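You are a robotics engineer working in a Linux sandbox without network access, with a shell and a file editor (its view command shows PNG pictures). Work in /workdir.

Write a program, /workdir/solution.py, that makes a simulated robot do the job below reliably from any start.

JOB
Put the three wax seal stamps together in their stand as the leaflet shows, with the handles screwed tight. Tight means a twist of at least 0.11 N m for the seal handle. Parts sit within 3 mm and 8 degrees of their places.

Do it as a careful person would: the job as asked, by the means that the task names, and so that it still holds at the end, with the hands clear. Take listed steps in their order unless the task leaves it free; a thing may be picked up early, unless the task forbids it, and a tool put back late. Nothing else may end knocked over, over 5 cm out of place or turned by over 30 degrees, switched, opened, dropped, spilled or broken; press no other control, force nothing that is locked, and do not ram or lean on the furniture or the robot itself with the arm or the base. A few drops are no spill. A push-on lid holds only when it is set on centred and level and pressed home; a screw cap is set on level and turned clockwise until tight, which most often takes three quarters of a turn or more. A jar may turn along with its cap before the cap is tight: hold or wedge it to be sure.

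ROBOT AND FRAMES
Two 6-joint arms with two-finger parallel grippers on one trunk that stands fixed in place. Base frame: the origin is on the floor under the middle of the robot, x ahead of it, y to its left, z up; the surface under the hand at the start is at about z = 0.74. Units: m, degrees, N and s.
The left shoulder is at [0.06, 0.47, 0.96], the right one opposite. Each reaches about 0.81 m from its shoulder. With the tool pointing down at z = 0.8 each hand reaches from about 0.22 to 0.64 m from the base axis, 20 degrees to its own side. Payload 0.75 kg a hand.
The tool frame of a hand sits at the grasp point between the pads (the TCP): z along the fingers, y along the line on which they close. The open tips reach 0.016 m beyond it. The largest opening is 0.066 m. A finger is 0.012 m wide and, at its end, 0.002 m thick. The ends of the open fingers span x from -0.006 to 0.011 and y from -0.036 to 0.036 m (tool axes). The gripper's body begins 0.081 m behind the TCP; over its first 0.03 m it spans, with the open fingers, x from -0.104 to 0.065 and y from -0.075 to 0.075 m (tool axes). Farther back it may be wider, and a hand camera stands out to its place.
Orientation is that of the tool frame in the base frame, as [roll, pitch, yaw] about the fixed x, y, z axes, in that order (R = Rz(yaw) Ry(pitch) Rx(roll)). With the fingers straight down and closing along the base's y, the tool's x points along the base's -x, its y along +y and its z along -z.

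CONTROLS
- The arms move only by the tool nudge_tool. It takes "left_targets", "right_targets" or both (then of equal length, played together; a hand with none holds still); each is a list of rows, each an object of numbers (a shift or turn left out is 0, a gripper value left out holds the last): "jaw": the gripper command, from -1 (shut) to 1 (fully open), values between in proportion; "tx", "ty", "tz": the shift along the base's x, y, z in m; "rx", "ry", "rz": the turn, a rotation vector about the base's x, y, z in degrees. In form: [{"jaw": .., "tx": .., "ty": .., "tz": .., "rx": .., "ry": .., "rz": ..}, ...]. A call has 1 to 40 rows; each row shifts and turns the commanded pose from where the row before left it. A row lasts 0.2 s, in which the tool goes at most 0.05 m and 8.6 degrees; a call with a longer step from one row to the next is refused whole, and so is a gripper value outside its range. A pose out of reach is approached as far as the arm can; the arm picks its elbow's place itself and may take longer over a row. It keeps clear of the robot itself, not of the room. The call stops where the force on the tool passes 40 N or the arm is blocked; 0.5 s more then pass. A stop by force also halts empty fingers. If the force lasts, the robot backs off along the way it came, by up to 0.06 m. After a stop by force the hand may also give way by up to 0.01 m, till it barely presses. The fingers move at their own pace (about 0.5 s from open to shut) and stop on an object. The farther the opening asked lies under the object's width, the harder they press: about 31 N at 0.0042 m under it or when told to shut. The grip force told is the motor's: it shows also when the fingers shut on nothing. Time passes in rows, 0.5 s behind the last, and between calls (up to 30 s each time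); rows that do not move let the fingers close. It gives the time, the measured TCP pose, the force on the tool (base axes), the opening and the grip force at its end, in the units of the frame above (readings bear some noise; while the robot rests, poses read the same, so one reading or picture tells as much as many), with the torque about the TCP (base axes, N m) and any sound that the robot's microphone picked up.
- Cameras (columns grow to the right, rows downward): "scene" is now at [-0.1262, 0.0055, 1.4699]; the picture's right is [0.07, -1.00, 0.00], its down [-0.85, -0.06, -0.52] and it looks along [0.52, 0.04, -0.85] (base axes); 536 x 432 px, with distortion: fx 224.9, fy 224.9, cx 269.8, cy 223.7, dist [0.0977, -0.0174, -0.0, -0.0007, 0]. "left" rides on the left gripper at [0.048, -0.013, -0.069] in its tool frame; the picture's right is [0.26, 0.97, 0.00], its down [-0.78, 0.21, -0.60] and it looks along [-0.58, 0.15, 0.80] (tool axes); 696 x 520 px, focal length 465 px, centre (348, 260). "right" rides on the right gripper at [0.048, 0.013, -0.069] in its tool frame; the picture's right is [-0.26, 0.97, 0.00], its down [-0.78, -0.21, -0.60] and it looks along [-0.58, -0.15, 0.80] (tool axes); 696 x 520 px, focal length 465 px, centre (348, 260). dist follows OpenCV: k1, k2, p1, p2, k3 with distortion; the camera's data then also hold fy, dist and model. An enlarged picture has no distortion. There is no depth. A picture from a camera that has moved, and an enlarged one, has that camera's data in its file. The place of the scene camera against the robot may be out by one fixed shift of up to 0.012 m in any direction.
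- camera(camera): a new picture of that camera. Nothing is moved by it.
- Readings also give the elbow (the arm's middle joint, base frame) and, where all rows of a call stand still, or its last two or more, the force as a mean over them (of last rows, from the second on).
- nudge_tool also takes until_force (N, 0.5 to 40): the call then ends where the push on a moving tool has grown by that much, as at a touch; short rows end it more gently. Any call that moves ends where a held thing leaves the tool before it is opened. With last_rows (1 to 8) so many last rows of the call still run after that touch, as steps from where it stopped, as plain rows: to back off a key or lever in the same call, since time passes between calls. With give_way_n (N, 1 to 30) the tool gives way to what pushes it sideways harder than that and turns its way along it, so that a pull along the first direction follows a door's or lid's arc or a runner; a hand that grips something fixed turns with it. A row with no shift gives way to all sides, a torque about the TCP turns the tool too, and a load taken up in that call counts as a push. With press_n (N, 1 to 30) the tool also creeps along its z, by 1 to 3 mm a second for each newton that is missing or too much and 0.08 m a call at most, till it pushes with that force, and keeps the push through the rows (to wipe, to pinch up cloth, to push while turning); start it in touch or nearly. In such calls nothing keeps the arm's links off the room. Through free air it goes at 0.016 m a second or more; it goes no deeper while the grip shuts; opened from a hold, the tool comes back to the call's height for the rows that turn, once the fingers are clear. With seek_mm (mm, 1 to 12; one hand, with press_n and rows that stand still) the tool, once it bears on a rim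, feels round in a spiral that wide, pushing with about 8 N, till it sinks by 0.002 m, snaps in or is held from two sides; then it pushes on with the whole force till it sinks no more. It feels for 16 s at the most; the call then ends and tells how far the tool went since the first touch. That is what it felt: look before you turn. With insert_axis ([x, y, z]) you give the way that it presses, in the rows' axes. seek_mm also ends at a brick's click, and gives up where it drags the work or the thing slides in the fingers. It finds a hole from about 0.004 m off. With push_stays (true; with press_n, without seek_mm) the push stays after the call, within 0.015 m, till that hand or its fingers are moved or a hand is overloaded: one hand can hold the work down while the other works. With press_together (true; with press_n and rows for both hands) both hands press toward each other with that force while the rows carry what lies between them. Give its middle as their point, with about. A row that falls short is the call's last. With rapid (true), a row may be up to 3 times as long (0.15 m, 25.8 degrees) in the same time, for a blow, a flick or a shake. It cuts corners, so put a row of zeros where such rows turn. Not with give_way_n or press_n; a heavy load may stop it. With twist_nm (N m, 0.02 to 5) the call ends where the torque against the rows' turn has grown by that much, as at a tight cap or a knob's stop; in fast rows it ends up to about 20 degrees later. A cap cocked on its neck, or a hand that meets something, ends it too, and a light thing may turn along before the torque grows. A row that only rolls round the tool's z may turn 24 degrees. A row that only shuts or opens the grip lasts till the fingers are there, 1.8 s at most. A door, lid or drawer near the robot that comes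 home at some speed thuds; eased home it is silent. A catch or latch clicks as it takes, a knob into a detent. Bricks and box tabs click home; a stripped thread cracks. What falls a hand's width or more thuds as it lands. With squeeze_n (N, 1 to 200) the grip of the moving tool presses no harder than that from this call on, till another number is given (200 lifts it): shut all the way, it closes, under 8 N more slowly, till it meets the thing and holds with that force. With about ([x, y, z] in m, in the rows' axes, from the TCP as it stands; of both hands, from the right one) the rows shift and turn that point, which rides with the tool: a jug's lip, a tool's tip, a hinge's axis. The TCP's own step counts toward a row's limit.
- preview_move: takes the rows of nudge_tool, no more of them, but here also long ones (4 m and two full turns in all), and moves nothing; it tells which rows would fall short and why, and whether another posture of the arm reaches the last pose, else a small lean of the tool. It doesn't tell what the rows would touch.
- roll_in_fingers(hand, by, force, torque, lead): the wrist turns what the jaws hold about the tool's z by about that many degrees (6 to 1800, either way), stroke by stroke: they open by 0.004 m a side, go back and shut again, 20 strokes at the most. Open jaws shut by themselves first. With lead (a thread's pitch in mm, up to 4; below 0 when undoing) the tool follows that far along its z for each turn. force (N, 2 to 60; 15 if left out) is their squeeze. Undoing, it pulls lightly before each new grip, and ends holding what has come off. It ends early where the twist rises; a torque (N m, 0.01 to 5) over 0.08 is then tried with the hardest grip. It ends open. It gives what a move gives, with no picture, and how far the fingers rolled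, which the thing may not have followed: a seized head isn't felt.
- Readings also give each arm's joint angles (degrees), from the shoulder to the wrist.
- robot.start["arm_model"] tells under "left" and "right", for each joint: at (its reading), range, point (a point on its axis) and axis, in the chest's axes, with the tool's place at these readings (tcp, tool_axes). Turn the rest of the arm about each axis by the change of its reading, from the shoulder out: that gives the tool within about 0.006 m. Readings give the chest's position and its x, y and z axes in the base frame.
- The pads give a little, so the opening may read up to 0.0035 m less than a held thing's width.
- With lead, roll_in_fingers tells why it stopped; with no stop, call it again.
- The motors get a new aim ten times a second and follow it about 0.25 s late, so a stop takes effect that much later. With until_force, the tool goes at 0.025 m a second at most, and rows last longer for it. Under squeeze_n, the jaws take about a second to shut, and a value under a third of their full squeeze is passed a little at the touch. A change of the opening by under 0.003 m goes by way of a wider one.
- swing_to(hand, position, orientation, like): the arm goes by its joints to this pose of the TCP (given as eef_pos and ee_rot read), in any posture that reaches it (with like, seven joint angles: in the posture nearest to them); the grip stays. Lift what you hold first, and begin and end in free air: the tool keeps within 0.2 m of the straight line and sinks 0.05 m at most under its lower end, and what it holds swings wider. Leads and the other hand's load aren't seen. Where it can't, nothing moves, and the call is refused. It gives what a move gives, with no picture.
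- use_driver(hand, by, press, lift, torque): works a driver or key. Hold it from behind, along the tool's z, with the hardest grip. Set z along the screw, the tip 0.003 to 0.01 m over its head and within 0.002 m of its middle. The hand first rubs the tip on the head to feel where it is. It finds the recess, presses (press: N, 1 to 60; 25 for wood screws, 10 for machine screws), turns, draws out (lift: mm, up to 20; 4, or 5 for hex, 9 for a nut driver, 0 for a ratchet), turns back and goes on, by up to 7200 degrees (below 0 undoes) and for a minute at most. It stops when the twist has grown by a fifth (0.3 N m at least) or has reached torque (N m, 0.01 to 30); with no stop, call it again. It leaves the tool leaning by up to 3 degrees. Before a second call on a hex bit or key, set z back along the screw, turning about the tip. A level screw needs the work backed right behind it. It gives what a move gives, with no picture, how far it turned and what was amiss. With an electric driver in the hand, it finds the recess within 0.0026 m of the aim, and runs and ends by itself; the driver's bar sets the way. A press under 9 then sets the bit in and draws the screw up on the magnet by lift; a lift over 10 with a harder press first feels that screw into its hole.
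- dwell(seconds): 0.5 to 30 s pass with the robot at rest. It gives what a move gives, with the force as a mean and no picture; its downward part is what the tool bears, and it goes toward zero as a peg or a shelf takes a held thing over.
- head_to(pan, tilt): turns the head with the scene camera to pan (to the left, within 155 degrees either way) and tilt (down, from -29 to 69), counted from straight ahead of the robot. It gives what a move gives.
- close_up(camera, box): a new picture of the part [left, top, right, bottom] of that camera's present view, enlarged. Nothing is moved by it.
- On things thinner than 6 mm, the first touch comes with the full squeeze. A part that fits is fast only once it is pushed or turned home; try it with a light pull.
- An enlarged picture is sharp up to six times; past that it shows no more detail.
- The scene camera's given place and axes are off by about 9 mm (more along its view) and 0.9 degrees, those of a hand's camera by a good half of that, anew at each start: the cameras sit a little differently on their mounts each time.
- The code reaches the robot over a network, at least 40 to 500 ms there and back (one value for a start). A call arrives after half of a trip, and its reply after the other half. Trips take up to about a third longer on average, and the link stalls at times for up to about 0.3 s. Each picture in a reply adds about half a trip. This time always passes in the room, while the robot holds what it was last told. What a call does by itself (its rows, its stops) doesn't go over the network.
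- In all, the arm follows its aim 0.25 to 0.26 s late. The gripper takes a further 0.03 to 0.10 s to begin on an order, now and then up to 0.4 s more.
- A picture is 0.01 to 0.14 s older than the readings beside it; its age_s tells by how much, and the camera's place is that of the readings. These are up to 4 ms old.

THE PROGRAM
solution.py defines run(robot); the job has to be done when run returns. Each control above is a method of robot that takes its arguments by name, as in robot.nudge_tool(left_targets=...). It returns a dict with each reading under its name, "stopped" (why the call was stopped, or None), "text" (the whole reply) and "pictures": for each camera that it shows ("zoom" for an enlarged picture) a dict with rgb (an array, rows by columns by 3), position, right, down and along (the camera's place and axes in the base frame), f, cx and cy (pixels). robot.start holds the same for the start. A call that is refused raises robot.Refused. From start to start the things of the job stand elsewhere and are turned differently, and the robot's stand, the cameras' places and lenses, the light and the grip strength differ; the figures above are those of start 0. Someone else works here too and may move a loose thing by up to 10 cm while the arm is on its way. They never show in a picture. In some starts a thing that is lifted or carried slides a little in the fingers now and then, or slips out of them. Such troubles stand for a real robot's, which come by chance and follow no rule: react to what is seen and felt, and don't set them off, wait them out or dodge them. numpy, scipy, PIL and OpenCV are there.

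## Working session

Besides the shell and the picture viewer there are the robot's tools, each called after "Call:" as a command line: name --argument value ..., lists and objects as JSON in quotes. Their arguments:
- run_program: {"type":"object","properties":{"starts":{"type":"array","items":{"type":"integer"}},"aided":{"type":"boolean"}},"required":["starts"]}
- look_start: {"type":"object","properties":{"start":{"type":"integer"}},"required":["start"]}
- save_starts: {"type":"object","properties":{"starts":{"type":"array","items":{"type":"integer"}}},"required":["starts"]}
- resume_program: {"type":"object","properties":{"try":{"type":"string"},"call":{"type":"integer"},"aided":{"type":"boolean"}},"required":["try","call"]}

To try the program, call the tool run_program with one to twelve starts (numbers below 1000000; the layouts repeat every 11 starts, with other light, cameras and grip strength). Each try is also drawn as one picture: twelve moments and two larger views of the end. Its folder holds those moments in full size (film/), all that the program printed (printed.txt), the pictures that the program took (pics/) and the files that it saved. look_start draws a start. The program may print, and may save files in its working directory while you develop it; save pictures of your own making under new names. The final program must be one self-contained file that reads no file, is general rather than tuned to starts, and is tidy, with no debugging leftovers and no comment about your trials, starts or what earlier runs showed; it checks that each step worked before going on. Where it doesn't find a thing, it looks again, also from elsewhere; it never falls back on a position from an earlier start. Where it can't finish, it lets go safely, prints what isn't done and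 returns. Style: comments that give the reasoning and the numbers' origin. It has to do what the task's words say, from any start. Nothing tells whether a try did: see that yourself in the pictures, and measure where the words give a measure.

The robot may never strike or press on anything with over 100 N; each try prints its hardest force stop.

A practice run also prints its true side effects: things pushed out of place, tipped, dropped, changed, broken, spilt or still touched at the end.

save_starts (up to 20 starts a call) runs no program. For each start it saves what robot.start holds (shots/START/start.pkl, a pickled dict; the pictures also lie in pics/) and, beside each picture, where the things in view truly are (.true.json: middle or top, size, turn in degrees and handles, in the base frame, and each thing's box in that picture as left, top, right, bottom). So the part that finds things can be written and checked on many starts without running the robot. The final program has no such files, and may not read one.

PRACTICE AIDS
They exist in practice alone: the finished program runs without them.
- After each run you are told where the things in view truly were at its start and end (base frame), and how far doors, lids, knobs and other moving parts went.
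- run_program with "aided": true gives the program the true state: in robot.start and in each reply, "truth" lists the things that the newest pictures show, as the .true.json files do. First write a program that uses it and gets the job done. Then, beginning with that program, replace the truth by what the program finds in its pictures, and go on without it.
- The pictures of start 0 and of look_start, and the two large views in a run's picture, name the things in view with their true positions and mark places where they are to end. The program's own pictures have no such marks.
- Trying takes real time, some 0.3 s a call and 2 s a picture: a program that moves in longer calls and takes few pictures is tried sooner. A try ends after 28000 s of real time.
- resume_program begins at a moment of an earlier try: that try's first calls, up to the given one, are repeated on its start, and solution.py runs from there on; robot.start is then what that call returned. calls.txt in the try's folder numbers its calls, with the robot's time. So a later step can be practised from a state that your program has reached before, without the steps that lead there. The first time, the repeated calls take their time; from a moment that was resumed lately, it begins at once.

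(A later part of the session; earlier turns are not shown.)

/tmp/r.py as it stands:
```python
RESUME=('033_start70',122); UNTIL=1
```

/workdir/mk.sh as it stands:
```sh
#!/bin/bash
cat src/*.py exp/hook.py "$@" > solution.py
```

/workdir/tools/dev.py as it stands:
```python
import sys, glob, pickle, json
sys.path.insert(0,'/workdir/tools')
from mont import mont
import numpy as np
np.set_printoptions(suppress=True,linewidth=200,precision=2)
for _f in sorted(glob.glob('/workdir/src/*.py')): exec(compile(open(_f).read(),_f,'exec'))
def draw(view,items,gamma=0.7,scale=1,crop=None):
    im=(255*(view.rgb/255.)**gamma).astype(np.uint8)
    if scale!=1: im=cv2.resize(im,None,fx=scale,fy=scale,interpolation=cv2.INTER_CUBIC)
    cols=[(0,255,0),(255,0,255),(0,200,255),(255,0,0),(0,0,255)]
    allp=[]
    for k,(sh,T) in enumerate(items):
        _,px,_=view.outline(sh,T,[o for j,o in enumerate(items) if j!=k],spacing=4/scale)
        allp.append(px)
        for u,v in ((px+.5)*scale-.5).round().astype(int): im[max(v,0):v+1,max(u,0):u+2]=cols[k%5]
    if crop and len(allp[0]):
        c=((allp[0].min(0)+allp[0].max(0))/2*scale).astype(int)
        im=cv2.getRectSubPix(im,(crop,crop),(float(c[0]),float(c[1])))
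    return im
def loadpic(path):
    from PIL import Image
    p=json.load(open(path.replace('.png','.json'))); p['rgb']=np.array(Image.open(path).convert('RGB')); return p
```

View /tmp/m107.png

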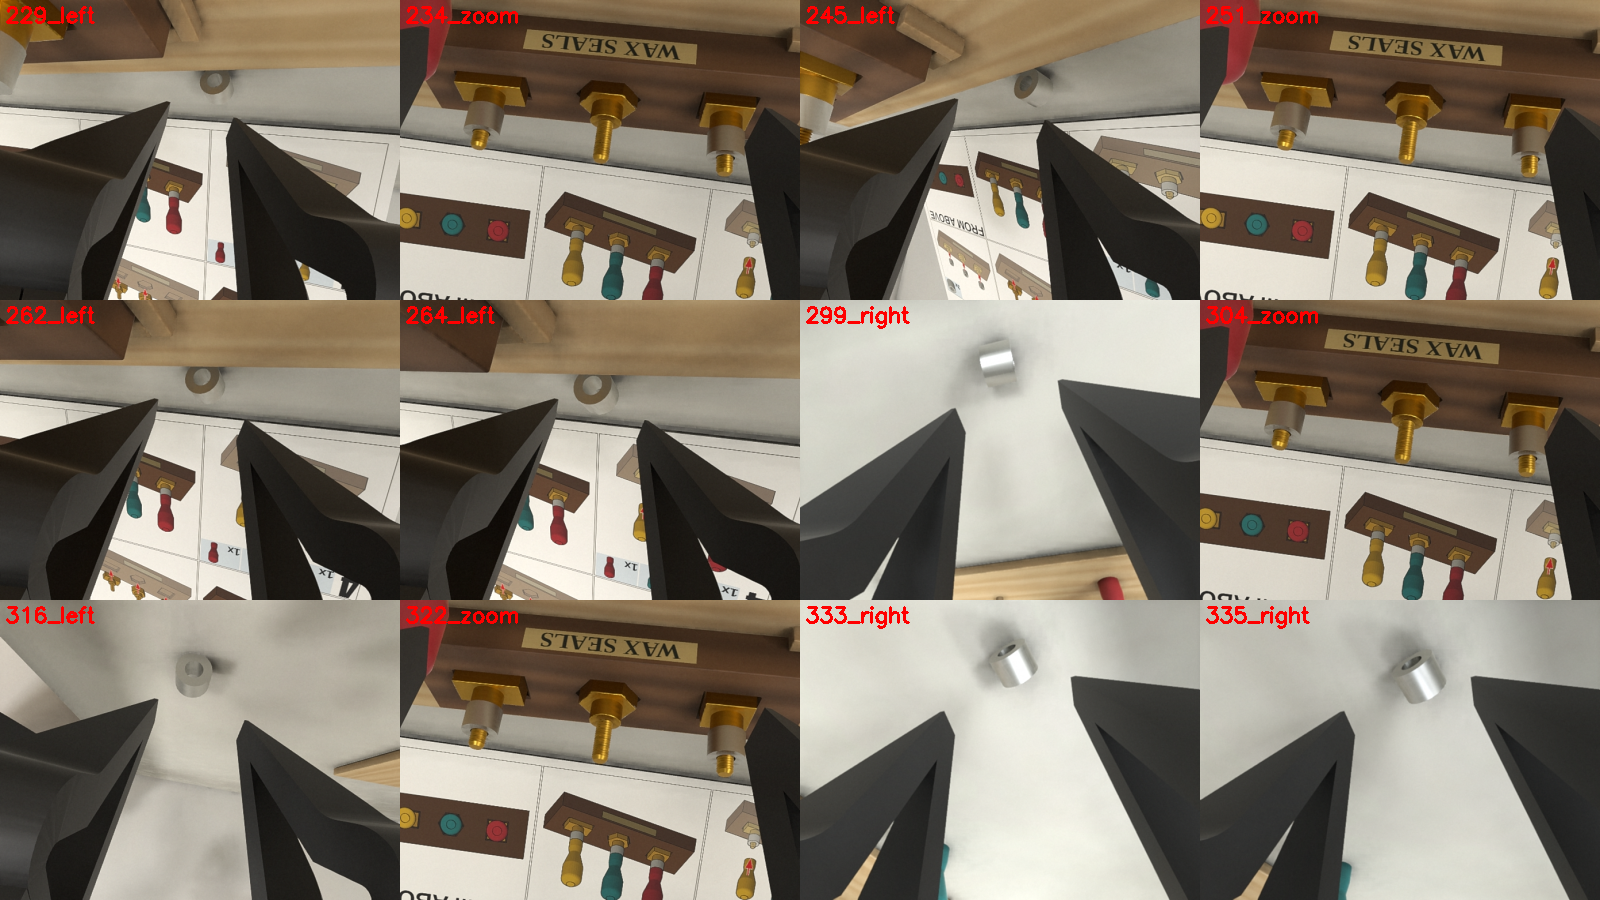

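```bash
cd /workdir && cat src/f_world.py; sed -n '/^class Kind/,$p' src/c_things.py
```

```text
# ---------------------------------------------------------------- things and sightings

class Thing:
    """Something whose pose is believed relative to its base: the table, another thing, or an arm."""

    def __init__(self, belief, kind):
        self.belief, self.kind, self.shape = belief, kind, kind.shape
        self.base, self.found, self.failed_grips = None, False, []

    def __str__(self):
        return self.kind.name

    def put(self, base, T, doubt):
        self.base, self.found = base, True
        self.belief.put(self, T, doubt)

    @property
    def loose(self):
        return self.found and self.base is None

    @property
    def local(self):
        return self.belief.value[self]

    def pose(self, values=None):
        values = values or self.belief.value
        if self.base is None:
            return shifted(values[self], UP * values["table"])
        return self.base.pose(values) @ values[self]


class Shot:
    """A picture, with its camera's pose as a function of what is believed."""

    def __init__(self, view, camera, arm=None):
        self.view, self.camera, self.arm = view, camera, arm


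class World:
    """The robot's cameras and what they have shown."""

    def __init__(self, robot):
        self.link, self.belief = Link(robot), Belief()
        self.stand, self.board, self.leaflet = (Thing(self.belief, kind) for kind in (STAND, BOARD, LEAFLET))
        self.dies = [Thing(self.belief, die) for _, die, _ in STAMPS]
        self.collars = [Thing(self.belief, COLLAR) for _ in STAMPS]
        self.handles = [Thing(self.belief, handle) for _, _, handle in STAMPS]
        self.parts = self.dies + self.collars + self.handles
        self.arms = [Arm(self.link, self.belief, name) for name in ("left", "right")]
        self.belief.put("table", [TABLE], np.array([[(3 * MM) ** 2]]))
        self.belief.put("scene", np.eye(4), covariance(8 * MM, 0.7 * DEG))
        for arm in self.arms:
            told = View(robot.start["pictures"][arm.name]).told
            arm.told_mount = inv(forward(arm.shoulder, arm.q)) @ told
            self.belief.put((arm.name, "mount"), arm.told_mount, covariance(5 * MM, 0.4 * DEG))

    @property
    def things(self):
        """All whose place is known."""
        return [thing for thing in [self.stand, self.board, self.leaflet] + self.parts if thing.found]

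    @property
    def table(self):
        return float(self.belief.value["table"][0])

    def picture(self, camera, zoom=1):
        if zoom == 1:
            return View(self.link.call("camera", camera=camera)["pictures"][camera])
        middle = np.array(self.link.robot.start["pictures"][camera]["rgb"].shape[1::-1]) / 2
        box = np.r_[middle * (1 - 1 / zoom), middle * (1 + 1 / zoom)].astype(int).tolist()
        return View(self.link.call("close_up", camera=camera, box=box)["pictures"]["zoom"])

    def overlook(self, points):
        """The scene camera's sharpest view of all these points, from as many enlargements as that takes."""
        whole = self.link.call("camera", camera="scene")["pictures"]["scene"]
        axes = np.array([whole["right"], whole["down"], whole["along"]])
        lens = np.array([[whole["f"], 0, whole["cx"]], [0, whole.get("fy", whole["f"]), whole["cy"]], [0, 0, 1]])
        pixels = cv2.projectPoints((points - whole["position"]) @ axes.T, np.zeros(3), np.zeros(3), lens,
                                   np.array(whole.get("dist", [0] * 5), float))[0][:, 0]
        size = np.array(whole["rgb"].shape[1::-1])
        tile = np.ceil(size / 6)
        low, high = pixels.min(0).clip(0, size), pixels.max(0).clip(0, size)
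        counts = np.ceil((high - low) / (tile - 4)).astype(int).clip(1)
        pictures = []
        for k in np.ndindex(*counts):
            corner = ((low + high - tile) / 2 + (k - (counts - 1) / 2) * (tile - 4)).clip(0, size - tile)
            box = np.r_[corner, corner + tile].astype(int).tolist()
            pictures.append(self.link.call("close_up", camera="scene", box=box)["pictures"]["zoom"])
        view = View(stitched(pictures))
        return Shot(view, lambda values: view.told @ values["scene"])

    def find_mount(self, arm):
        """Finds where the hand's camera truly sits, from its view of the fingers at two openings."""
        sights = []
        for width in (50 * MM, 14 * MM):
            Move(arm).open(width).run()
            sights.append((self.picture(arm.name), finger_shape(arm.width)))

        def relation(values):
            return inv(values[arm.name, "mount"])

        T, _, S = self.belief.expect(relation)
        view, shape = sights[0]
        found = max((view.slide(shape, shifted(T, UP * depth * MM), 90, blur=6) for depth in range(-12, 13, 4)),
                    key=lambda found: found[0])[1]
        fit = fit_pose(sights, pose(T[:3, :3], found[:3, 3]), np.linalg.inv(S), (16, 12, 8, 6, 4, 3, 2, 1.5, 1.5),
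                       expected=T)
        if fit.support > 0.4:
            self.belief.learn(relation, fit.shift, fit.doubt)
        return fit.support > 0.4

    def shoot(self, arm, zoom=1):
        """A picture from a hand's camera."""
        view = self.picture(arm.name, zoom)
        q = inverse(arm.shoulder, view.told @ inv(arm.told_mount))
        # The arm's error is taken to change once its joints have gone some 20 degrees, or 5 at the shoulder.
        gone = norm((q - arm.last_seen) / np.array([10, 10, 20, 40, 20, 40]) / DEG)
        self.belief.fade((arm.name, "wander"), np.exp(-0.03 - gone), arm.WANDER)
        arm.last_seen = q
        return Shot(view, lambda v: forward(arm.shoulder, q + arm.error(v)) @ v[arm.name, "mount"], arm)

    def relation(self, shot, thing):
        if shot.arm is not None and thing.base is shot.arm:
            return lambda values: inv(values[shot.arm.name, "mount"]) @ values[thing]
        return lambda values: inv(shot.camera(values)) @ thing.pose(values)

    def in_front(self, shot, thing):
        """The shapes that may hide some of the thing, with their poses in the camera's frame."""
        values, view = self.belief.value, shot.view
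        pixels = view.project(apply(self.relation(shot, thing)(values), thing.shape.points))
        low, high = pixels.min(0), pixels.max(0)
        others = []
        for other in self.things:
            if other is not thing and other is not self.leaflet:
                T = self.relation(shot, other)(values)
                points = apply(T, other.shape.points)
                pixels = view.project(points)
                if points[:, 2].max() > 0 and (pixels.max(0) > low).all() and (pixels.min(0) < high).all():
                    others.append((other.shape, T))
        return others + self.fingers(shot)

    def fingers(self, shot):
        back = inv(shot.camera(self.belief.value))
        return [(finger_mask(arm.width), back @ arm.pose()) for arm in self.arms if arm is shot.arm or not arm.parked]

    def fit(self, shot, thing, tries):
        """Fits the thing to the shot, searching a little more widely than its place is in doubt."""
        T, _, known = self.belief.expect(self.relation(shot, thing))
        view, others = shot.view, self.in_front(shot, thing)
        points = view.outline(thing.shape, T, others, spacing=8)[0]
        if len(points) < 6:
            return Fit(T)
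        middle = points.mean(0)
        S = known + covariance(1.5 * MM, 1.5 * DEG, about=middle - T[:3, 3])
        starts = [T]
        if tries:
            # Poses are drawn that differ in all but their place in the picture, which the slide finds.
            H = view.jacobian(np.array([middle, middle]), np.eye(2), T[:3, 3])
            reach = 3.5 * np.sqrt(np.linalg.eigvalsh(H @ S @ H.T)[-1]) + 3
            gain = S @ H.T @ np.linalg.inv(H @ S @ H.T + 0.01 * np.eye(2))
            draws = np.random.default_rng(0).standard_normal((tries, 6)) @ np.linalg.cholesky(S).T
            on_thing, found = apply(inv(T), middle), []
            for d in np.vstack([np.zeros(6), draws]):
                d = d - gain @ H @ d
                score, slid = view.slide(thing.shape, nudged(T, d), reach, others, blur=3)
                ray = unit(apply(slid, on_thing))
                start = nudged(T, d + gain @ (view.project(ray) - view.project(middle)))
                here = apply(start, on_thing)
                found.append((score, shifted(start, ray * norm(here) - here)))
            starts += [start for _, start in sorted(found, key=lambda f: -f[0])[:2 + tries // 16]]
        fits = [fit_pose([(view, thing.shape)], start, np.linalg.inv(S), others=others, expected=T) for start in starts]
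        for fit in fits:
            fit.doubt = fit.doubt + self.slack(thing.kind, T, middle)
            fit.surprise = float(fit.shift @ np.linalg.solve(known + fit.doubt, fit.shift))
        return max(fits, key=lambda fit: fit.support - 0.002 * fit.surprise)

    @staticmethod
    def slack(kind, T, middle):
        """What no number of edge points takes from a fit's doubt. Bevels and gloss make a part look up to
        1 % larger or smaller, that is, nearer or farther. A round part's spin doesn't show at all."""
        side, turn, depth = (0.12 * MM, 0.5 * DEG, 0.008) if kind.width else (0.3 * MM, 0.25 * DEG, 0.0025)
        doubt = covariance(side, turn, about=middle - T[:3, 3])
        doubt[:3, :3] += np.outer(depth * middle, depth * middle)
        return doubt + covariance(0, [0, 0, 1], T[:3, :3]) * bool(kind.width and not kind.period)

    def see(self, shot, thing, least=0.3, tries=16):
        """Learns from the shot where the thing is. False if it isn't where it may be, None if that is out of sight."""
        fit = self.fit(shot, thing, tries)
        # A few edges far from where they should be are another thing's: a handle's foot looks like a collar.
        if fit.support < least or fit.count < (100 if fit.surprise > 25 else 20):
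            return False if fit.count >= 50 and fit.support < least / 2 else None
        if fit.surprise > 12:   # beyond chance: the thing has been nudged, or the arm has given
            self.belief.loosen(thing, covariance(0.7 * MM, 0.4 * DEG))
            if shot.arm:
                self.belief.loosen((shot.arm.name, "wander"), Arm.WANDER)
        self.belief.learn(self.relation(shot, thing), fit.shift, fit.doubt)
        return True
class Kind:
    """How a thing looks, what room it takes, how it can come to rest, and where it is gripped.

    `rests` pairs each way of lying on a level surface with the turn after which it looks the same;
    a die fits its pocket again after the turn `period`.
    Parts are gripped on a round stretch, `grip` up their axis, where they are `width` thick, by fingers
    that lean up to `slant` against that axis. Let go with a tilt of `sway`, a part rights itself.
    """

    def __init__(self, name, shape, solids, rests=((np.eye(3), 0),), tint=None, period=0,
                 grip=0, width=0, slant=180, sway=0):
        self.name, self.shape, self.solids, self.tint = name, shape, np.array(solids), tint
        self.period, self.grip, self.width = period * DEG, grip * MM, width * MM
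        self.slant, self.sway = slant * DEG, sway * DEG
        self.middle = (shape.points.min(0) + shape.points.max(0)) / 2
        self.rests = [(self.resting(R), repeat) for R, repeat in rests]

    def resting(self, R):
        """Its pose when turned by R, with its middle over the origin and its lowest point at height 0."""
        return pose(R, np.r_[-(R @ self.middle)[:2], -(self.shape.points @ R[2]).min()])


def die_kind(name, outline, period, base):
    shape = (Shape().block([ring(outline * MM, z * MM) for z in (0.2, 11.8)])
             .turned([(8, 11.8), (8, 20.9)]).turned([(4, 20.9), (4, 40.3), (3.1, 42)]))
    # It may stand, lean on an edge, or lie on a face (90 degrees) or on the stud's tip (about 106).
    ways = [(22, side) for side in range(0, period, min(45, period // 2))]
    ways += [(98, side) for side in range(0, period, 90)]
    rests = [(np.eye(3), period * DEG)] + [(ry(tilt * DEG) @ rz(side * DEG), 360 * DEG) for tilt, side in ways]
    kind = Kind(f"{name} die", shape, [base, post(8, 12, 21), post(4, 21, 42)], rests, "gold", period,
                grip=32, width=8, slant=95, sway=20)
    kind.outline = outline * MM
    return kind


def handle_kind(colour, tint):
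    profile = [(8.75, 0), (8.75, 10.5), (7.3, 20), (13.75, 42), (13.75, 63), (13.2, 65), (8.4, 69.5), (4.6, 72)]
    shape = Shape().turned(profile[:3]).mark(ring(circle(4.3 * MM), 0), -UP).turned(profile[2:], creases=False)
    return Kind(f"{colour} handle", shape, [post(9, 0, 28), post(13.75, 28, 72)],
                [(np.eye(3), 0), (ry(86 * DEG), 360 * DEG)], tint, grip=50, width=27.5)


def collar_kind():
    hole = circle(4.5 * MM)
    shape = Shape().turned([(9, 0), (9, 13)]).mark(ring(hole, COLLAR_LENGTH), UP).mark(ring(hole, 0), -UP)
    return Kind("collar", shape, [post(9, 0, 13)], [(np.eye(3), 0), (ry(90 * DEG), 180 * DEG)],
                grip=10.3, width=18, sway=24)


# The leaflet's three stamps, from left to right: the pocket's place along the stand, the die and the handle.
STAMPS = [(60 * MM, die_kind("square", rectangle(24, 24), 90, slab(24, 24, 0, 12)), handle_kind("red", "red")),
          (0.0, die_kind("hexagonal", hexagon(25.6), 60, post(14.8, 0, 12)), handle_kind("teal", "teal")),
          (-60 * MM, die_kind("oblong", rectangle(19, 34), 180, slab(19, 34, 0, 12)), handle_kind("yellow", "gold"))]


def stand_kind():
    # The rounded top edges show 0.9 mm below the top. A pocket is 0.6 mm wider all round than its
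    # die, and has a lead-in of 1.6 mm.
    shape = Shape().block([ring(rectangle(64, 196) * MM, z * MM) for z in (0, 21.1)])
    for y, die, _ in STAMPS:
        wall = grown(die.outline, 0.6 * MM) + [0, y]
        shape.sink(ring(grown(wall, 1.6 * MM), 21.9 * MM), ring(wall, 20.3 * MM), ring(wall, POCKET_FLOOR))
    label = np.array([[-32.2, y, z] for y, z in ((40.1, 7.8), (-40.1, 7.8), (-40.1, 19), (40.1, 19))])
    shape.mark(label * MM, np.array([-1, 0, 0]))
    corner_blocks = [slab(82, 34, 0, 8, at=(0, y)) for y in (90, -90)]
    return Kind("stand", shape, [slab(64, 196, 0, 22)] + corner_blocks)


def board_kind():
    pegs = [(35, 225), (5, 165), (-55, 165), (60, -165), (-20, -225), (-55, -165)]
    shape = Shape().block([ring(rectangle(200, 530) * MM, z) for z in (0, BOARD_TOP)])
    return Kind("board", shape, [slab(200, 530, 0, 9)] + [post(3.5, 9, 17, peg) for peg in pegs])


def leaflet_kind():
    shape = Shape().block([ring(rectangle(1, 420) * MM, z * MM) for z in (0, 306)])
    frame = np.array([(-0.6, y, z) for y, z in ((202, 8), (-202, 8), (-202, 280), (202, 280))])
    shape.mark(frame * MM, np.array([-1, 0, 0]))
    return Kind("leaflet", shape, [slab(4, 420, 0, 306)], [(ry(29.5 * DEG), 0)])


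STAND, BOARD, LEAFLET, COLLAR = stand_kind(), board_kind(), leaflet_kind(), collar_kind()
BOARD_FROM_STAND = pose(p=(-25 * MM, 0, -BOARD_TOP))


# ---------------------------------------------------------------- the hand, in the tool frame

FINGERTIP = 16.8 * MM


def finger_shape(opening):
    """Both fingers, as far back as the hand's camera sees them."""
    shape = Shape()
    for side in (1, -1):
        rings = []
        for z, (x0, x1), (y0, y1) in ((-25 * MM, (-16.6, 16.4), (4.06, 20.4)), (FINGERTIP, (-1.7, 8.3), (0, 1.6))):
            corners = np.array([(x1, y0), (x1, y1), (x0, y1), (x0, y0)]) * MM + [0, opening / 2]
            rings.append(ring((corners * [1, side])[::side], z))
        shape.block(rings)
    real = (shape.points[shape.edges[:, :2], 2] > 0).any(1)   # the cut at the back is no edge
    shape.edges, shape.crease, shape.owner, shape.mouth = (
        a[real] for a in (shape.edges, shape.crease, shape.owner, shape.mouth))
    return shape


def finger_mask(opening):
    """Both fingers at full length and a little too large, to keep their edges out of other things' fits."""
    sections = np.array([(-60, -30, 30, 4, 34), (-25, -18, 18, 3.3, 21.5), (17.6, -2.5, 9.1, -0.5, 2.4)]) * MM
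    shape = Shape()
    for side in (1, -1):
        rings = [ring(((np.array([(x1, y0), (x1, y1), (x0, y1), (x0, y0)]) + [0, opening / 2]) * [1, side])[::side], z)
                 for z, x0, x1, y0, y1 in sections]
        shape.block(rings[:2]).block(rings[1:])
    return shape
```

```bash
cd /workdir && cat exp/hook.py; cat exp/x_res.py; cat tools/lg.sh; cat src/g_find.py
```

```text
# ======== dev hooks
import pickle, time, traceback, io, functools
np.set_printoptions(suppress=True,linewidth=200,precision=2)
U=np.r_[[1e3]*3,[1/DEG]*3]
LOG=[]; NP=[0]; NC=[0]; NPIC=[0]; NOW=[0.0]; OUT=open('dbg.txt','w'); JOB=[None]; TRUTH={}; RESUME=None; SEAT=[None]; NT=[0]; CAP=16
class Enough(Exception): pass
def say(*a): print('[%d %.0fs]'%(NC[0],NOW[0]),*a,file=OUT,flush=True)
def slim(r):
    r=dict(r); r['pictures']={k:{a:b for a,b in p.items() if a!='rgb'} for k,p in r.get('pictures',{}).items()}; return r
_call=Link.call
def call(self,name,**k):
    fault=None
    try: r=_call(self,name,**k)
    except Halted as e:
        if 'refused' in str(e): say('REFUSED',name,e); raise
        r=self.reading; fault=e
    NC[0]+=1; NOW[0]=r.get('time',NOW[0]); NPIC[0]+=len(r.get('pictures',{}))
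    if NOW[0]>2600: raise Enough()
    if 'truth' in r: TRUTH['now']=r['truth']
    j=JOB[0]
    LOG.append((name,k,slim(r),time.time(),[(a.aim,a.error(),a.q) for a in j.arms] if j else None))
    if r.get('stopped'): say('STOP',r['stopped'])
    for x in r:
        if 'out of reach' in x: say('REACH',r[x])
    for l in r['text'].split('\n'):
        if any(w in l.lower() for w in('sound','heard','click','thud','crack')): say('TEXT',l)
    if fault: raise fault
    return r
Link.call=call
NAMES={'square seal die':'square die','hexagonal seal die':'hexagonal die','oblong seal die':'oblong die','seal collar':'collar','seal handle':'handle','seal stand':'stand'}
def truth_of(thing):
    c=apply(thing.pose(),thing.kind.middle)
    ts=[t for t in TRUTH.get('now',[]) if NAMES.get(t['name'],'?') in thing.kind.name]
    return min(ts,key=lambda t:norm(np.array(t['centre'])-c),default=None)
def versus(thing):
    t=truth_of(thing)
    if t is None or thing.kind is STAND: return ''
    return 'err %s tilt %.0f/%s yaw %.0f/%s'%(((apply(thing.pose(),thing.kind.middle)-t['centre'])*1e3).round(1),lean_of(thing.pose())/DEG,t.get('tilt'),heading(thing.pose()[:3,0])/DEG,t.get('yaw'))
def overlay(view,shape,Ts,others):
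    im=(255*(view.rgb/255.)**.7).astype(np.uint8)
    for T,col in zip(Ts,((255,0,255),(0,255,0))):
        for u,v in view.outline(shape,T,others,spacing=5)[1].round().astype(int): im[v:v+1,u:u+2]=col
    return im
_fit=World.fit
def fit(self,shot,thing,*a,**k):
    T,_,S=self.belief.expect(self.relation(shot,thing)); t=time.process_time()
    f=_fit(self,shot,thing,*a,**k); NP[0]+=1
    C=shot.camera(self.belief.value)
    self.last='#%d %s %s sup %.2f n %d sur %.1f d %s %.1fs'%(NP[0],shot.arm.name[0] if shot.arm else 's',thing,f.support,f.count,f.surprise,(change(C@f.T,C@T)*U).round(1),time.process_time()-t)
    if f.count and (shot.arm or f.support<.4) and (thing is not self.stand or f.support<.5 or f.surprise>12): cv2.imwrite('fit%03d.jpg'%NP[0],overlay(shot.view,thing.shape,(T,f.T),self.in_front(shot,thing))[...,::-1],[1,85])
    return f
World.fit=fit
_see=World.see
def see(self,shot,thing,*a,**k):
    r=_see(self,shot,thing,*a,**k); say('    see',r,self.last,versus(thing) if r else ''); return r
World.see=see
def desc(arm):
    T=arm.pose(); az=heading(-np.cross(UP,T[:3,1])); lean=np.arctan2(T[:3,2]@[np.cos(az),np.sin(az),0],-T[2,2])
    return '%s %s az%.0f l%.0f bend%.0f w%.1f F%s M%s'%(arm.name[0],(T[:3,3]*1e3).round(1),az/DEG,lean/DEG,(arm.q[2]-CRANK)/DEG,arm.width*1e3,np.array(arm.reading('wrist_force')).round(0),np.array(arm.reading('torque')))
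def show(x):
    if isinstance(x,Arm): return x.name
    if isinstance(x,Thing): return str(x)
    if isinstance(x,Seat): return 'seat '+x.kind.name
    if isinstance(x,Plan): return 'plan %s %s t%.0f direct %s hold %.0f %.1f'%(x.part,x.part.pose()[:3,3].round(3).tolist(),lean_of(x.part.pose())/DEG,x.direct,x.spare*1e3,x.rise*1e3)
    if isinstance(x,float): return '%.4f'%x
    return str(x) if isinstance(x,(bool,int,str,type(None))) else '.'
def traced(cls,name):
    f=getattr(cls,name)
    @functools.wraps(f)
    def g(self,*a,**k):
        t=time.process_time(); n0=NC[0]
        if name=='insert': SEAT[0]=a[1]
        if name=='recover':
            NT[0]+=1
            if NT[0]>CAP: raise Enough()
        if name in('screw','insert','set_down','lay_down','recover','inspect','survey','search','transfer','fetch'): say(name,*map(show,a))
        try: r=f(self,*a,**k)
        except (Trouble,Halted) as e: say(' ',name,'RAISED',e); raise
        arm=next((x for x in (self,)+a if isinstance(x,Arm)),None)
        extra=''
        if name in('trim','sink','lower','jiggle') and arm.load and SEAT[0] and SEAT[0].base:
            extra='foot %s it %d'%(((arm.load.pose()[:3,3]-SEAT[0].mouth())*1e3).round(2),NC[0]-n0); tr=truth_of(arm.load); extra+=' truth %s'%(tr and (tr['centre'],tr.get('tilt')),)
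        if name=='is_filled': extra='%s off %s'%(a[1].part,(change(a[1].part.local,a[1].local)*U).round(1))
        say(' ',name,'->',show(r),desc(arm) if arm else '',extra,'cpu %.1f'%(time.process_time()-t)); return r
    setattr(cls,name,g)
for n in 'bring fetch transfer reach_for pick lower set_down lay_down insert screw recover inspect is_filled survey search take_post withdraw'.split(): traced(Job,n)
traced(Arm,'trim'); traced(Arm,'sink'); traced(Arm,'jiggle')
_tight=Job.is_tight
def is_tight(seat,tw):
    r=_tight(seat,tw); t=truth_of(seat.part); a=next(a for a in JOB[0].arms if not a.parked)
    say('  stroke %.0f'%(seat.turned/DEG),np.array(tw[-1:]),r,t and (t['centre'],t.get('yaw'))); return r
Job.is_tight=staticmethod(is_tight)
class Pk(pickle.Pickler):
    def persistent_id(s,x):
        if isinstance(x,type) and globals().get(x.__name__) is x and x.__name__!='Rotation': return ('g',x.__name__)
        if isinstance(x,Kind): return ('k',x.name)
        if isinstance(x,Shape): return ('s',next(k.name for k in KINDS() if k.shape is x))
        if x is JOB[0].world.link.robot: return ('r','')
def KINDS(): return [STAND,BOARD,LEAFLET,COLLAR]+[k for s in STAMPS for k in s[1:]]
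def load(path,robot):
    class Up(pickle.Unpickler):
        def persistent_load(s,p):
            if p[0]=='g': return globals()[p[1]]
            if p[0]=='r': return robot
            k=next(k for k in KINDS() if k.name==p[1]); return k if p[0]=='k' else k.shape
    return Up(open(path,'rb')).load()
def checkpoint(job):
    r=job.world.link.reading; job.world.link.reading=slim(r)
    Pk(open('state%04d.pkl'%NC[0],'wb')).dump(job); job.world.link.reading=r
for n in('bring','screw'):
    def g(self,*a,_f=getattr(Job,n)):
        checkpoint(self); pickle.dump(LOG,open('log.pkl','wb')); return _f(self,*a)
    setattr(Job,n,g)
_init=Job.__init__
def init(self,robot):
    if RESUME:
        d='/workdir/runs/%s/'%RESUME[0]
        class R:
            start=pickle.load(open(d+'start.pkl','rb'))
            def __getattr__(s,n): return getattr(robot,n)
        r=R(); vars(self).update(vars(load(d+'state%04d.pkl'%RESUME[1],r))); NC[0]=RESUME[1]; self.begin=lambda:None; self.world.link.arms=self.arms
        pickle.dump(r.start,open('start.pkl','wb'))
    else:
        _init(self,robot); pickle.dump(robot.start,open('start.pkl','wb'))
    JOB[0]=self
Job.__init__=init
Job.__getstate__=lambda s:{k:v for k,v in vars(s).items() if k!='begin'}
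_run=run
def run(robot):
    try: _run(robot)
    except Enough: print('ENOUGH')
    except Exception: say(traceback.format_exc()); print('EXC',traceback.format_exc()[-300:])
    finally: pickle.dump(LOG,open('log.pkl','wb')); print('sim %.0f s, %d calls, %d pictures, cpu %.0f'%(NOW[0],NC[0],NPIC[0],time.process_time()))

# ---- resume, stop once the given seat is done
_bring=Job.bring
def bring(self,seat):
    if self.seats[UNTIL].done: raise Enough()
    return _bring(self,seat)
Job.bring=bring
#!/bin/bash
# tools/lg.sh RUN FROM TO : compact log by call number
awk -v a=${2:-0} -v b=${3:-99999} '{n=substr($1,2)+0; if (n>=a && n<=b) print}' /workdir/runs/$1/dbg.txt | grep -v -E 'take_post|bring ->|transfer ->|search|release ->|insert ->|pick ->' | sed -E 's/ cpu [0-9.]+$//; s/ +/ /g; s/ [0-9.]+s( |$)/ /; s/ tilt 0\/0//; s/see True //; s/sup /s/; s/hexagonal/hex/; s/ \]/]/g; s/\[ /[/g; s/-0\. /0 /g; s/\. / /g' 


# ---------------------------------------------------------------- finding things whose place is unknown

WORK_AREA = np.array([[0.22, -0.42], [0.78, 0.48]])   # the table, as far as the hands can work on it


def beyond(thing, point):
    """How far a point lies outside the stand or the board, seen from above; below 0 inside."""
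    return float((np.abs(apply(inv(thing.pose()), point)[:2]) - thing.kind.solids[0, 3:5]).max())


def peaks(image, radius, least, most):
    """Pixels of the highest local maxima."""
    v, u = np.nonzero((image >= cv2.dilate(image, np.ones((2 * radius + 1,) * 2))) & (image > least))
    found = []
    for k in np.argsort(-image[v, u]):
        if len(found) < most and all(np.hypot(u[k] - a, v[k] - b) > radius for a, b in found):
            found.append((u[k], v[k]))
    return np.array(found, float)


class Sighting:
    """A way to explain a patch of a picture: a kind of thing in a pose, standing level or not."""

    def __init__(self, kind, T, level, score):
        self.kind, self.T, self.level, self.score = kind, T, level, score
        self.middle = apply(T, kind.middle)


class Search:
    """Goes through one shot for things, trying each in every way that it may rest."""

    def __init__(self, world, shot):
        self.world, self.shot, self.view = world, shot, shot.view
        self.tints = {name: self.view.tint(name) for name in ("red", "teal", "gold")}
        self.grey = np.percentile(self.view.tone[::4, ::4, 2], 25)
        self.take_stock()

    def take_stock(self):
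        """Notes where the camera is, and what the known things account for in the picture."""
        world, view = self.world, self.view
        self.camera, self.table = self.shot.camera(world.belief.value), world.table
        self.back = inv(self.camera)
        self.known = {thing: (thing.shape, self.back @ thing.pose()) for thing in world.things}
        for fingers in world.fingers(self.shot):
            view.free[view.silhouette(*fingers)] = 0
        self.explained = np.zeros_like(view.free)
        for shape, T in self.known.values():
            for u, v in view.outline(shape, T, spacing=1.5)[1].round().astype(int).tolist():
                cv2.circle(self.explained, (u, v), 2, 1, -1)

    def on_level(self, pixel, z):
        ray = np.concatenate([(pixel - self.view.centre) / self.view.f, np.ones_like(pixel[..., :1])], -1)
        ray = ray @ self.camera[:3, :3].T
        return self.camera[:3, 3] + ray * (z - self.camera[2, 3]) / np.minimum(ray[..., 2:], -1e-3)

    def rested(self, kind, rest, pixel):
        """The resting pose moved to where its middle shows at that pixel, on whatever surface is there."""
        height = apply(rest, kind.middle)[2]
        level = self.table + (BOARD_TOP if kind is STAND else 0)
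        if kind.width:
            for thing, top in ((self.world.board, BOARD_TOP), (self.world.stand, BOARD_TOP + STAND_TOP)):
                # On top its middle can't overhang, and below it can't reach into the edge.
                on, below = (beyond(thing, self.on_level(pixel, z + height)) for z in (self.table + top, level))
                if on < 0 or on < 9 * MM - below:
                    level = self.table + top
        return shifted(rest, np.r_[self.on_level(pixel, level + height)[:2], level])

    def doubt(self, kind, T, level, shift):
        tilt = 0.3 * DEG if level else 8 * DEG
        sure = level and not (kind.width and abs(beyond(self.world.board, T[:3, 3])) < 12 * MM)
        return covariance([shift, shift, 0.3 * MM if sure else 4 * MM], [tilt, tilt, 15 * DEG],
                          about=T[:3, :3] @ kind.middle)

    def fitted(self, kind, T, level):
        view, turn = self.view, np.kron(np.eye(2), self.back[:3, :3])
        others = [known for thing, known in self.known.items() if thing is not self.world.leaflet
                  and (not thing.kind.width or norm(thing.pose()[:3, 3] - T[:3, 3]) < 0.15)]
        prior = np.linalg.inv(turn @ self.doubt(kind, T, level, 20 * MM) @ turn.T)
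        T = fit_pose([(view, kind.shape)], self.back @ T, prior, (4, 3, 2, 1.5, 1.2), others).T
        # Only edges that nothing else explains speak for it; the rest of its outline counts as chance.
        whole = view.outline(kind.shape, T, clip=not kind.width)[1]
        _, pixels, normals = view.outline(kind.shape, T, others)
        own = self.explained[tuple(pixels.round().astype(int).T[::-1])] == 0
        if own.sum() < 10:
            return Sighting(kind, self.camera @ T, level, 0.0)

        def share(points):   # lines that fall together, as on a rim seen edge on, count once
            return 1 / np.exp(-np.sum((points[:, None] - whole) ** 2, 2) / 6).sum(1).clip(1)

        strength = view.match(pixels[own], normals[own], 1.2)[1]
        score = 0.2 + (strength - 0.2) @ share(pixels[own]) / share(whole).sum()
        if kind.width:
            inside, edge, around = (view.silhouette(kind.shape, T, grow) for grow in (0, 2, 5))
            if kind.tint:   # it has to fill its colour's patch
                score *= self.tints[kind.tint][inside].mean() * (1 - self.tints[kind.tint][around & ~edge].mean())
            else:           # steel mirrors wood on its sides, but its top is grey; wood lies 0.25 above that
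                score *= np.clip((self.grey + 0.28 - np.percentile(view.tone[inside, 2], 20)) / 0.14, 0.3, 1)
                score *= 1 - sum(tint[inside].mean() for tint in self.tints.values())
        return Sighting(kind, self.camera @ T, level, score * (1 if level else 0.85))

    def slid(self, kind, rest, pixel, reach):
        score, T = self.view.slide(kind.shape, self.back @ self.rested(kind, rest, pixel), reach)
        return score, rest, self.view.project(apply(T, kind.middle))

    def sightings(self, kind, pixel, reach, yaws=None):
        """The best few poses of such a thing within `reach` pixels of that one."""
        found = []
        for number, (rest, repeat) in enumerate(kind.rests):
            slid = [self.slid(kind, pose(rz(yaw)) @ rest, pixel, reach)
                    for yaw in (np.arange(0, max(repeat - DEG, DEG), 15 * DEG) if yaws is None else yaws)]
            for score, turned, at in sorted(slid, key=lambda s: -s[0])[:2]:
                if score > 0.3:
                    at = self.slid(kind, turned, at, reach / 2)[2]   # again, as it is seen from there
                    found.append(self.fitted(kind, self.rested(kind, turned, at), number == 0))
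        return found

    def accept(self, thing, sighting):
        T = sighting.T
        if sighting.level:   # the fit has given a little where nothing can
            rest = pose(rz(heading(T[:3, 0]))) @ thing.kind.rests[0][0]
            T = self.rested(thing.kind, rest, self.view.project(apply(self.back, sighting.middle)))
        elif thing.kind is COLLAR and T[:3, 2] @ (T[:3, 3] - self.world.board.pose()[:3, 3]) < 0:
            # Its ends look alike. If it has tipped off the board, its top is the one that points away.
            T = T @ pose(ry(np.pi), UP * COLLAR_LENGTH)
        thing.put(None, shifted(T, -UP * self.table), self.doubt(thing.kind, T, sighting.level, 0.05))
        thing.found = bool(self.world.see(self.shot, thing, least=0.2, tries=0))
        self.take_stock()
        return thing.found

    def large(self, thing, xs):
        """Looks for the stand or the leaflet, which face the robot."""
        height = apply(thing.kind.rests[0][0], thing.kind.middle)[2]
        sightings = []
        for x, y in itertools.product(xs, (-0.15, 0, 0.15)):
            pixel = self.view.project(apply(self.back, (x, y, self.table + height)))
            sightings += self.sightings(thing.kind, pixel, 120, np.arange(-24, 25, 2) * DEG)
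        best = max(sightings, key=lambda s: s.score, default=None)
        if best and best.score > 0.35:
            self.accept(thing, best)

    def open_ground(self):
        """The pixels where a lost part may show: over the work area, and not on a known part or the leaflet."""
        width, height = self.view.width, self.view.height
        coarse = np.dstack(np.meshgrid(np.arange(0, width, 4), np.arange(0, height, 4))) + 1.5
        places = self.on_level(coarse, self.table + 0.02)[..., :2]
        inside = ((places > WORK_AREA[0]) & (places < WORK_AREA[1])).all(2)
        ground = inside.repeat(4, 0).repeat(4, 1)[:height, :width] & (self.view.free > 0)
        for thing, known in self.known.items():
            if thing.kind.width or thing is self.world.leaflet:
                ground &= ~self.view.silhouette(*known)
        return ground

    def parts(self):
        """Looks for the parts whose place is unknown; the coloured ones first, as they may hide a collar."""
        distance = norm(self.on_level(self.view.centre, self.table) - self.camera[:3, 3])
        radius = int(np.clip(9 * MM * self.view.f / distance, 8, 40))   # a collar's, in pixels
        for tint in ("red", "teal", "gold", None):
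            lost = [part for part in self.world.parts if not part.found and part.kind.tint == tint]
            if not lost:
                continue
            if tint:
                patches = cv2.GaussianBlur(self.tints[tint], (0, 0), radius)
                seeds = peaks(patches * self.open_ground(), 2 * radius, 0.3, 8)
            else:
                seeds = peaks(self.view.roundness(radius) * self.open_ground(), radius, 0.02, 40)
            sightings = [sighting for kind in dict.fromkeys(part.kind for part in lost) for seed in seeds
                         for sighting in self.sightings(kind, seed, (2.5 if tint else 1.6) * radius)]
            while sightings:
                best = sightings.pop(int(np.argmax([sighting.score for sighting in sightings])))
                part = next((part for part in lost if part.kind is best.kind and not part.found), None)
                if part and best.score > 0.2 and self.accept(part, best):
                    gaps = [norm(sighting.middle - best.middle) for sighting in sightings]
                    sightings = [s if gap > 45 * MM else self.fitted(s.kind, s.T, s.level)
                                 for s, gap in zip(sightings, gaps) if gap > 16 * MM]
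```

```bash
cd /workdir && echo "UNTIL=5" > /tmp/r.py && ./mk.sh exp/x_res.py /tmp/r.py
```

```text
(no output)
```

Call:
run_program --starts '[107]' --aided true

```text
start 107: the program ran to its end; ended at 495 s after 267 calls; force stops 0; side effects: none; picture: runs/037_start107/film.png
truly, at the start (base frame, m): square seal die middle [0.408, 0.143, 0.761], turned 114.0 degrees; seal collar middle [0.537, -0.104, 0.755], turned -111.0 degrees; hexagonal seal die middle [0.416, -0.178, 0.761], turned 40.0 degrees; seal collar middle [0.58, 0.378, 0.746], turned -174.0 degrees; oblong seal die middle [0.605, 0.33, 0.761], turned -121.0 degrees; seal collar middle [0.682, 0.12, 0.748], turned -91.0 degrees; seal handle middle [0.504, -0.048, 0.785], turned -34.0 degrees; seal handle middle [0.424, 0.01, 0.776], turned 61.0 degrees; seal handle middle [0.552, -0.174, 0.785], turned 72.0 degrees; seal project board middle [0.565, 0.02, 0.748], turned -90.0 degrees; seal stand middle [0.59, 0.02, 0.76], turned -90.0 degrees
truly, at the end (base frame, m): square seal die middle [0.589, 0.081, 0.786], turned 90.0 degrees; seal collar middle [0.589, -0.04, 0.792], turned -98.0 degrees; hexagonal seal die middle [0.59, 0.02, 0.786], turned 90.0 degrees; seal collar middle [0.588, 0.081, 0.792], turned 114.0 degrees; oblong seal die middle [0.589, -0.04, 0.786], turned -90.0 degrees; seal collar middle [0.59, 0.02, 0.792], turned 131.0 degrees; seal handle middle [0.504, -0.048, 0.785], turned -34.0 degrees; seal handle middle [0.424, 0.01, 0.776], turned 61.0 degrees; seal handle middle [0.552, -0.174, 0.785], turned 72.0 degrees; seal stand middle [0.59, 0.02, 0.76], turned -90.0 degrees; seal project board middle [0.565, 0.02, 0.748],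 turned -90.0 degrees; wax seal leaflet middle [0.839, 0.024, 0.873], turned -94.0 degrees
ENOUGH
sim 495 s, 267 calls, 68 pictures, cpu 48
```

```bash
cd /workdir && cp solution_final_a.py solution.py && tools/lg.sh 037_start107 | grep -E "collar|RAISED" | cut -c1-220 | head -70
```

```text
[10 5s] #10 s collar s0.72 n 36 sur 0.2 d [0 0 -0.1 0 0.2 0.7] err [-8.4 2.5 0.3] yaw 1/-111.0
[10 5s] #11 s collar s0.53 n 41 sur 0.1 d [0 0 0 0 0.1 0.2] err [-11.3 2 0.3] yaw 0/-174.0
[10 5s] #12 s collar s0.49 n 42 sur 0.0 d [0.1 0 0 -0.1 -0.5 1.9] err [-10.9 3 1.1] tilt 89/90 yaw -178/-91.0
[30 56s] transfer plan collar [0.677, 0.113, 0.75] t89 direct False hold 7 2.5
[33 64s] #21 l collar s0.56 n 121 sur 0.7 d [2.1 -0.1 0.5 0.4 0.4 -0.7] err [3.1 -7 1.4] tilt 90/90 yaw -176/-91.0
[35 68s] #23 l collar s0.61 n 150 sur 0.8 d [0.9 -0.2 0.7 -0.4 0.1 -0.5] err [4.9 -7.3 0.2] tilt 90/90 yaw -179/-91.0
[41 80s] #24 l collar s0.61 n 178 sur 6.9 d [0.8 3.9 0 0.5 0 -0.3] err [3.7 -6.5 -1.] tilt 90/90 yaw 143/171.0
[46 88s] #25 l collar s0.53 n 136 sur 0.7 d [-0.5 1.4 -1.3 1.1 0.4 -0.6] err [3.4 -5.4 -0.1] tilt 90/90 yaw -175/172.0
[49 96s] see None #27 l collar s0.00 n 0 sur 0.0 d [0 0 0 0 0 0.] 
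[76 146s] see None #41 l collar s0.00 n 0 sur 0.0 d [0 0 0 0 0 0.] 
[110 215s] #54 r collar s0.64 n 28 sur 0.8 d [0 -1.1 -0.4 0 -0.2 -0.3] err [2.4 -7.2 -0.7] yaw 1/-111.0
[136 259s] transfer plan collar [0.587, 0.37, 0.739] t0 direct True hold 16 0.0
[140 274s] #67 l collar s0.56 n 114 sur 0.9 d [1.5 1.1 0.6 0 0 -2.4] err [8.3 -6.4 -0.6] yaw -0/-174.0
[142 277s] #68 l collar s0.61 n 156 sur 0.9 d [-0.3 0.4 0.5 0.1 -0.1 0.8] err [8 -6.1 -0.4] yaw -0/-174.0
[148 289s] #69 l collar s0.72 n 118 sur 0.3 d [0.2 -0.1 0.7 -0.2 -0.5 -0.1] err [5.4 -8 -1.6] tilt 1/1 yaw -69/114.0
[148 289s] insert left seat collar .
[152 298s] #72 l collar s0.66 n 119 sur 0.1 d [-0.3 0.2 0.2 0 -0.2 -0.] err [4.7 -7.2 -0.5] tilt 1/0 yaw -68/115.0
[153 298s] #77 r collar s0.56 n 50 sur 3.8 d [0 0 -0.7 0.1 0 -0.1] err [4.7 -7.4 -0.9] tilt 1/0 yaw -68/115.0
[165 311s] #80 r collar s0.61 n 49 sur 0.2 d [0 -0.1 -0.1 0.1 -0.1 -0.] err [5.1 -8.1 -1.4] tilt 1/1 yaw -68/114.0
[170 325s] #83 r collar s0.56 n 137 sur 1.0 d [-0.8 0.3 0.2 0.1 0.4 -0.1] err [5.1 -8.3 -0.7] yaw -0/114.0
[170 325s] is_filled -> True collar off [-0.2 0.4 0 0 0 -0.]
[170 325s] transfer plan collar [0.539, -0.111, 0.748] t0 direct True hold 7 0.0
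[174 339s] #84 r collar s0.61 n 132 sur 0.5 d [-1.2 -0.6 0.1 0.2 -0.2 3.8] err [1.2 -7 -0.6] yaw 2/-111.0
[176 343s] #88 r collar s0.70 n 182 sur 0.5 d [-0.3 -0.2 0.3 0.2 -0.3 -0.1] err [1.5 -7.1 -0.6] yaw 2/-111.0
[182 353s] #89 r collar s0.72 n 161 sur 0.1 d [0.1 -0.1 -0.3 -0.3 -0.1 -0.] err [3 -9.5 -1.5] yaw 15/-98.0
[182 353s] insert right seat collar .
[186 362s] #92 r collar s0.63 n 159 sur 0.0 d [0 0 0 -0.1 0.1 0.] err [2.9 -8.5 -0.8] yaw 15/-98.0
[187 362s] #97 l collar s0.67 n 49 sur 1.1 d [0.5 0.5 -0.4 -0.2 0 0.1] err [3.1 -8.1 -1.4] yaw 15/-98.0
[198 375s] #100 l collar s0.62 n 53 sur 3.4 d [-0.5 0.3 -1.6 -0.2 -0.1 -0.] err [3.4 -7.8 -1.7] yaw 15/-98.0
[203 388s] #103 l collar s0.59 n 127 sur 1.3 d [-1 0 0.2 0.1 0.3 -0.2] err [2.4 -8.3 -0.7] yaw -1/-98.0
[203 388s] is_filled -> True collar off [-0.3 -0.3 0 0 0 -0.]
[203 388s] transfer plan collar [0.314, 0.084, 0.747] t90 direct False hold 16 0.0
[207 402s] #104 l collar s0.48 n 65 sur 0.3 d [0.3 0.8 -0.4 0 0.1 -0.1] err [3.5 -4.2 -0.6] tilt 90/90 yaw -172/172.0
[209 406s] #106 l collar s0.46 n 153 sur 1.0 d [-0.3 0.6 -0.3 0 0.2 -0.3] err [3.3 -3.9 -0.7] tilt 90/90 yaw -170/172.0
[214 416s] #107 l collar s0.69 n 132 sur 1.3 d [-0.6 -1 1.2 -0.2 0.1 -0.1] err [1.5 -5.7 -1.3] tilt 24/24 yaw 60/84.0
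[219 423s] #108 l collar s0.64 n 113 sur 1.5 d [-1 0.3 -1.2 -0.2 0 0.4] err [2 -4.3 -0.4] tilt 1/0 yaw 60/82.0
[219 423s] transfer plan collar [0.312, -0.117, 0.739] t1 direct True hold 16 0.0
[222 428s] #109 l collar s0.65 n 111 sur 0.6 d [-0.2 -0.7 -0.7 -0.1 0.2 -0.1] err [2 -4.7 -0.4] tilt 1/0 yaw 60/82.0
[224 432s] #110 l collar s0.69 n 147 sur 0.9 d [-0.3 -0.8 -0.3 -0.5 0.2 1.4] err [1.9 -5.1 -0.5] tilt 1/0 yaw 60/82.0
[230 443s] #111 l collar s0.72 n 122 sur 0.7 d [0.7 -0.7 0.5 -0.5 -0.6 0.1] err [2.8 -6.7 -0.1] tilt 1/1 yaw 120/142.0
[230 443s] insert left seat collar .
[234 452s] #114 l collar s0.75 n 120 sur 0.4 d [0.7 -0.2 -0.2 0.1 0 0.] err [3.6 -7.1 -0.2] yaw 120/141.0
[235 452s] #119 r collar s0.67 n 67 sur 1.5 d [-0.1 -0.1 -0.3 -0.2 -0.1 0.] err [3.7 -7.2 -1.3] yaw 120/141.0
[247 466s] #122 r collar s0.58 n 67 sur 0.3 d [-0.3 0 -0.4 0.1 0.1 -0.1] err [3.6 -7.4 -0.8] tilt 0/1 yaw 120/140.0
[249 468s] #123 l collar s0.75 n 110 sur 0.7 d [0.2 0 0.5 0.8 0.9 0.1] err [3.8 -7.1 -1.3] tilt 1/1 yaw 120/141.0
[250 468s] #128 r collar s0.58 n 62 sur 0.8 d [-0.3 0.2 0.3 -0.1 0 -0.] err [3.4 -7.1 -1.] tilt 1/1 yaw 120/141.0
[262 483s] #131 r collar s0.38 n 66 sur 6.8 d [-0.8 -0.2 -2.4 0.4 0.9 -0.] err [2.6 -7.6 -1.] tilt 2/9 yaw 120/131.0
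[267 495s] #134 r collar s0.53 n 136 sur 0.3 d [-0.3 -0.5 0.1 -0.4 0.2 -0.1] err [3.3 -7.1 -0.8] yaw -0/131.0
[267 495s] is_filled -> True collar off [0 -0.1 0 0 0 -0.]
```

```bash
cd /workdir && ls runs/037_start107/*.pkl; cat tools/st.py; cat runs/036_start107/pics/229_left.json; echo; cat runs/036_start107/pics/237_zoom.json
```

```text
runs/037_start107/log.pkl
runs/037_start107/start.pkl
runs/037_start107/state0030.pkl
runs/037_start107/state0046.pkl
runs/037_start107/state0073.pkl
runs/037_start107/state0106.pkl
runs/037_start107/state0136.pkl
runs/037_start107/state0170.pkl
runs/037_start107/state0203.pkl
runs/037_start107/state0219.pkl
"""load a checkpoint offline"""
from dev import *
import dev
def KINDS(): return [STAND,BOARD,LEAFLET,COLLAR]+[k for s in STAMPS for k in s[1:]]
def load(run,n):
    class R:
        start=pickle.load(open('/workdir/runs/%s/start.pkl'%run,'rb'))
    class Up(pickle.Unpickler):
        def persistent_load(s,p):
            if p[0]=='g': return vars(dev)[p[1]]
            if p[0]=='r': return R
            k=next(k for k in KINDS() if k.name==p[1]); return k if p[0]=='k' else k.shape
    return Up(open('/workdir/runs/%s/state%04d.pkl'%(run,n),'rb')).load()
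{"position": [0.5525, 0.1616, 0.8244], "right": [0.3369, 0.9353, -0.1084], "down": [0.2891, 0.0068, 0.9573], "along": [0.896, -0.3539, -0.2681], "f": 465.1, "cx": 348.0, "cy": 260.0, "age_s": 0.024}
{"position": [-0.1117, 0.0, 1.4863], "right": [0.0, -1.0, 0.0], "down": [-0.7443, 0.0, -0.6679], "along": [0.6679, 0.0, -0.7443], "f": 1175.5, "cx": 832.0, "cy": 335.0, "age_s": 0.023}
```

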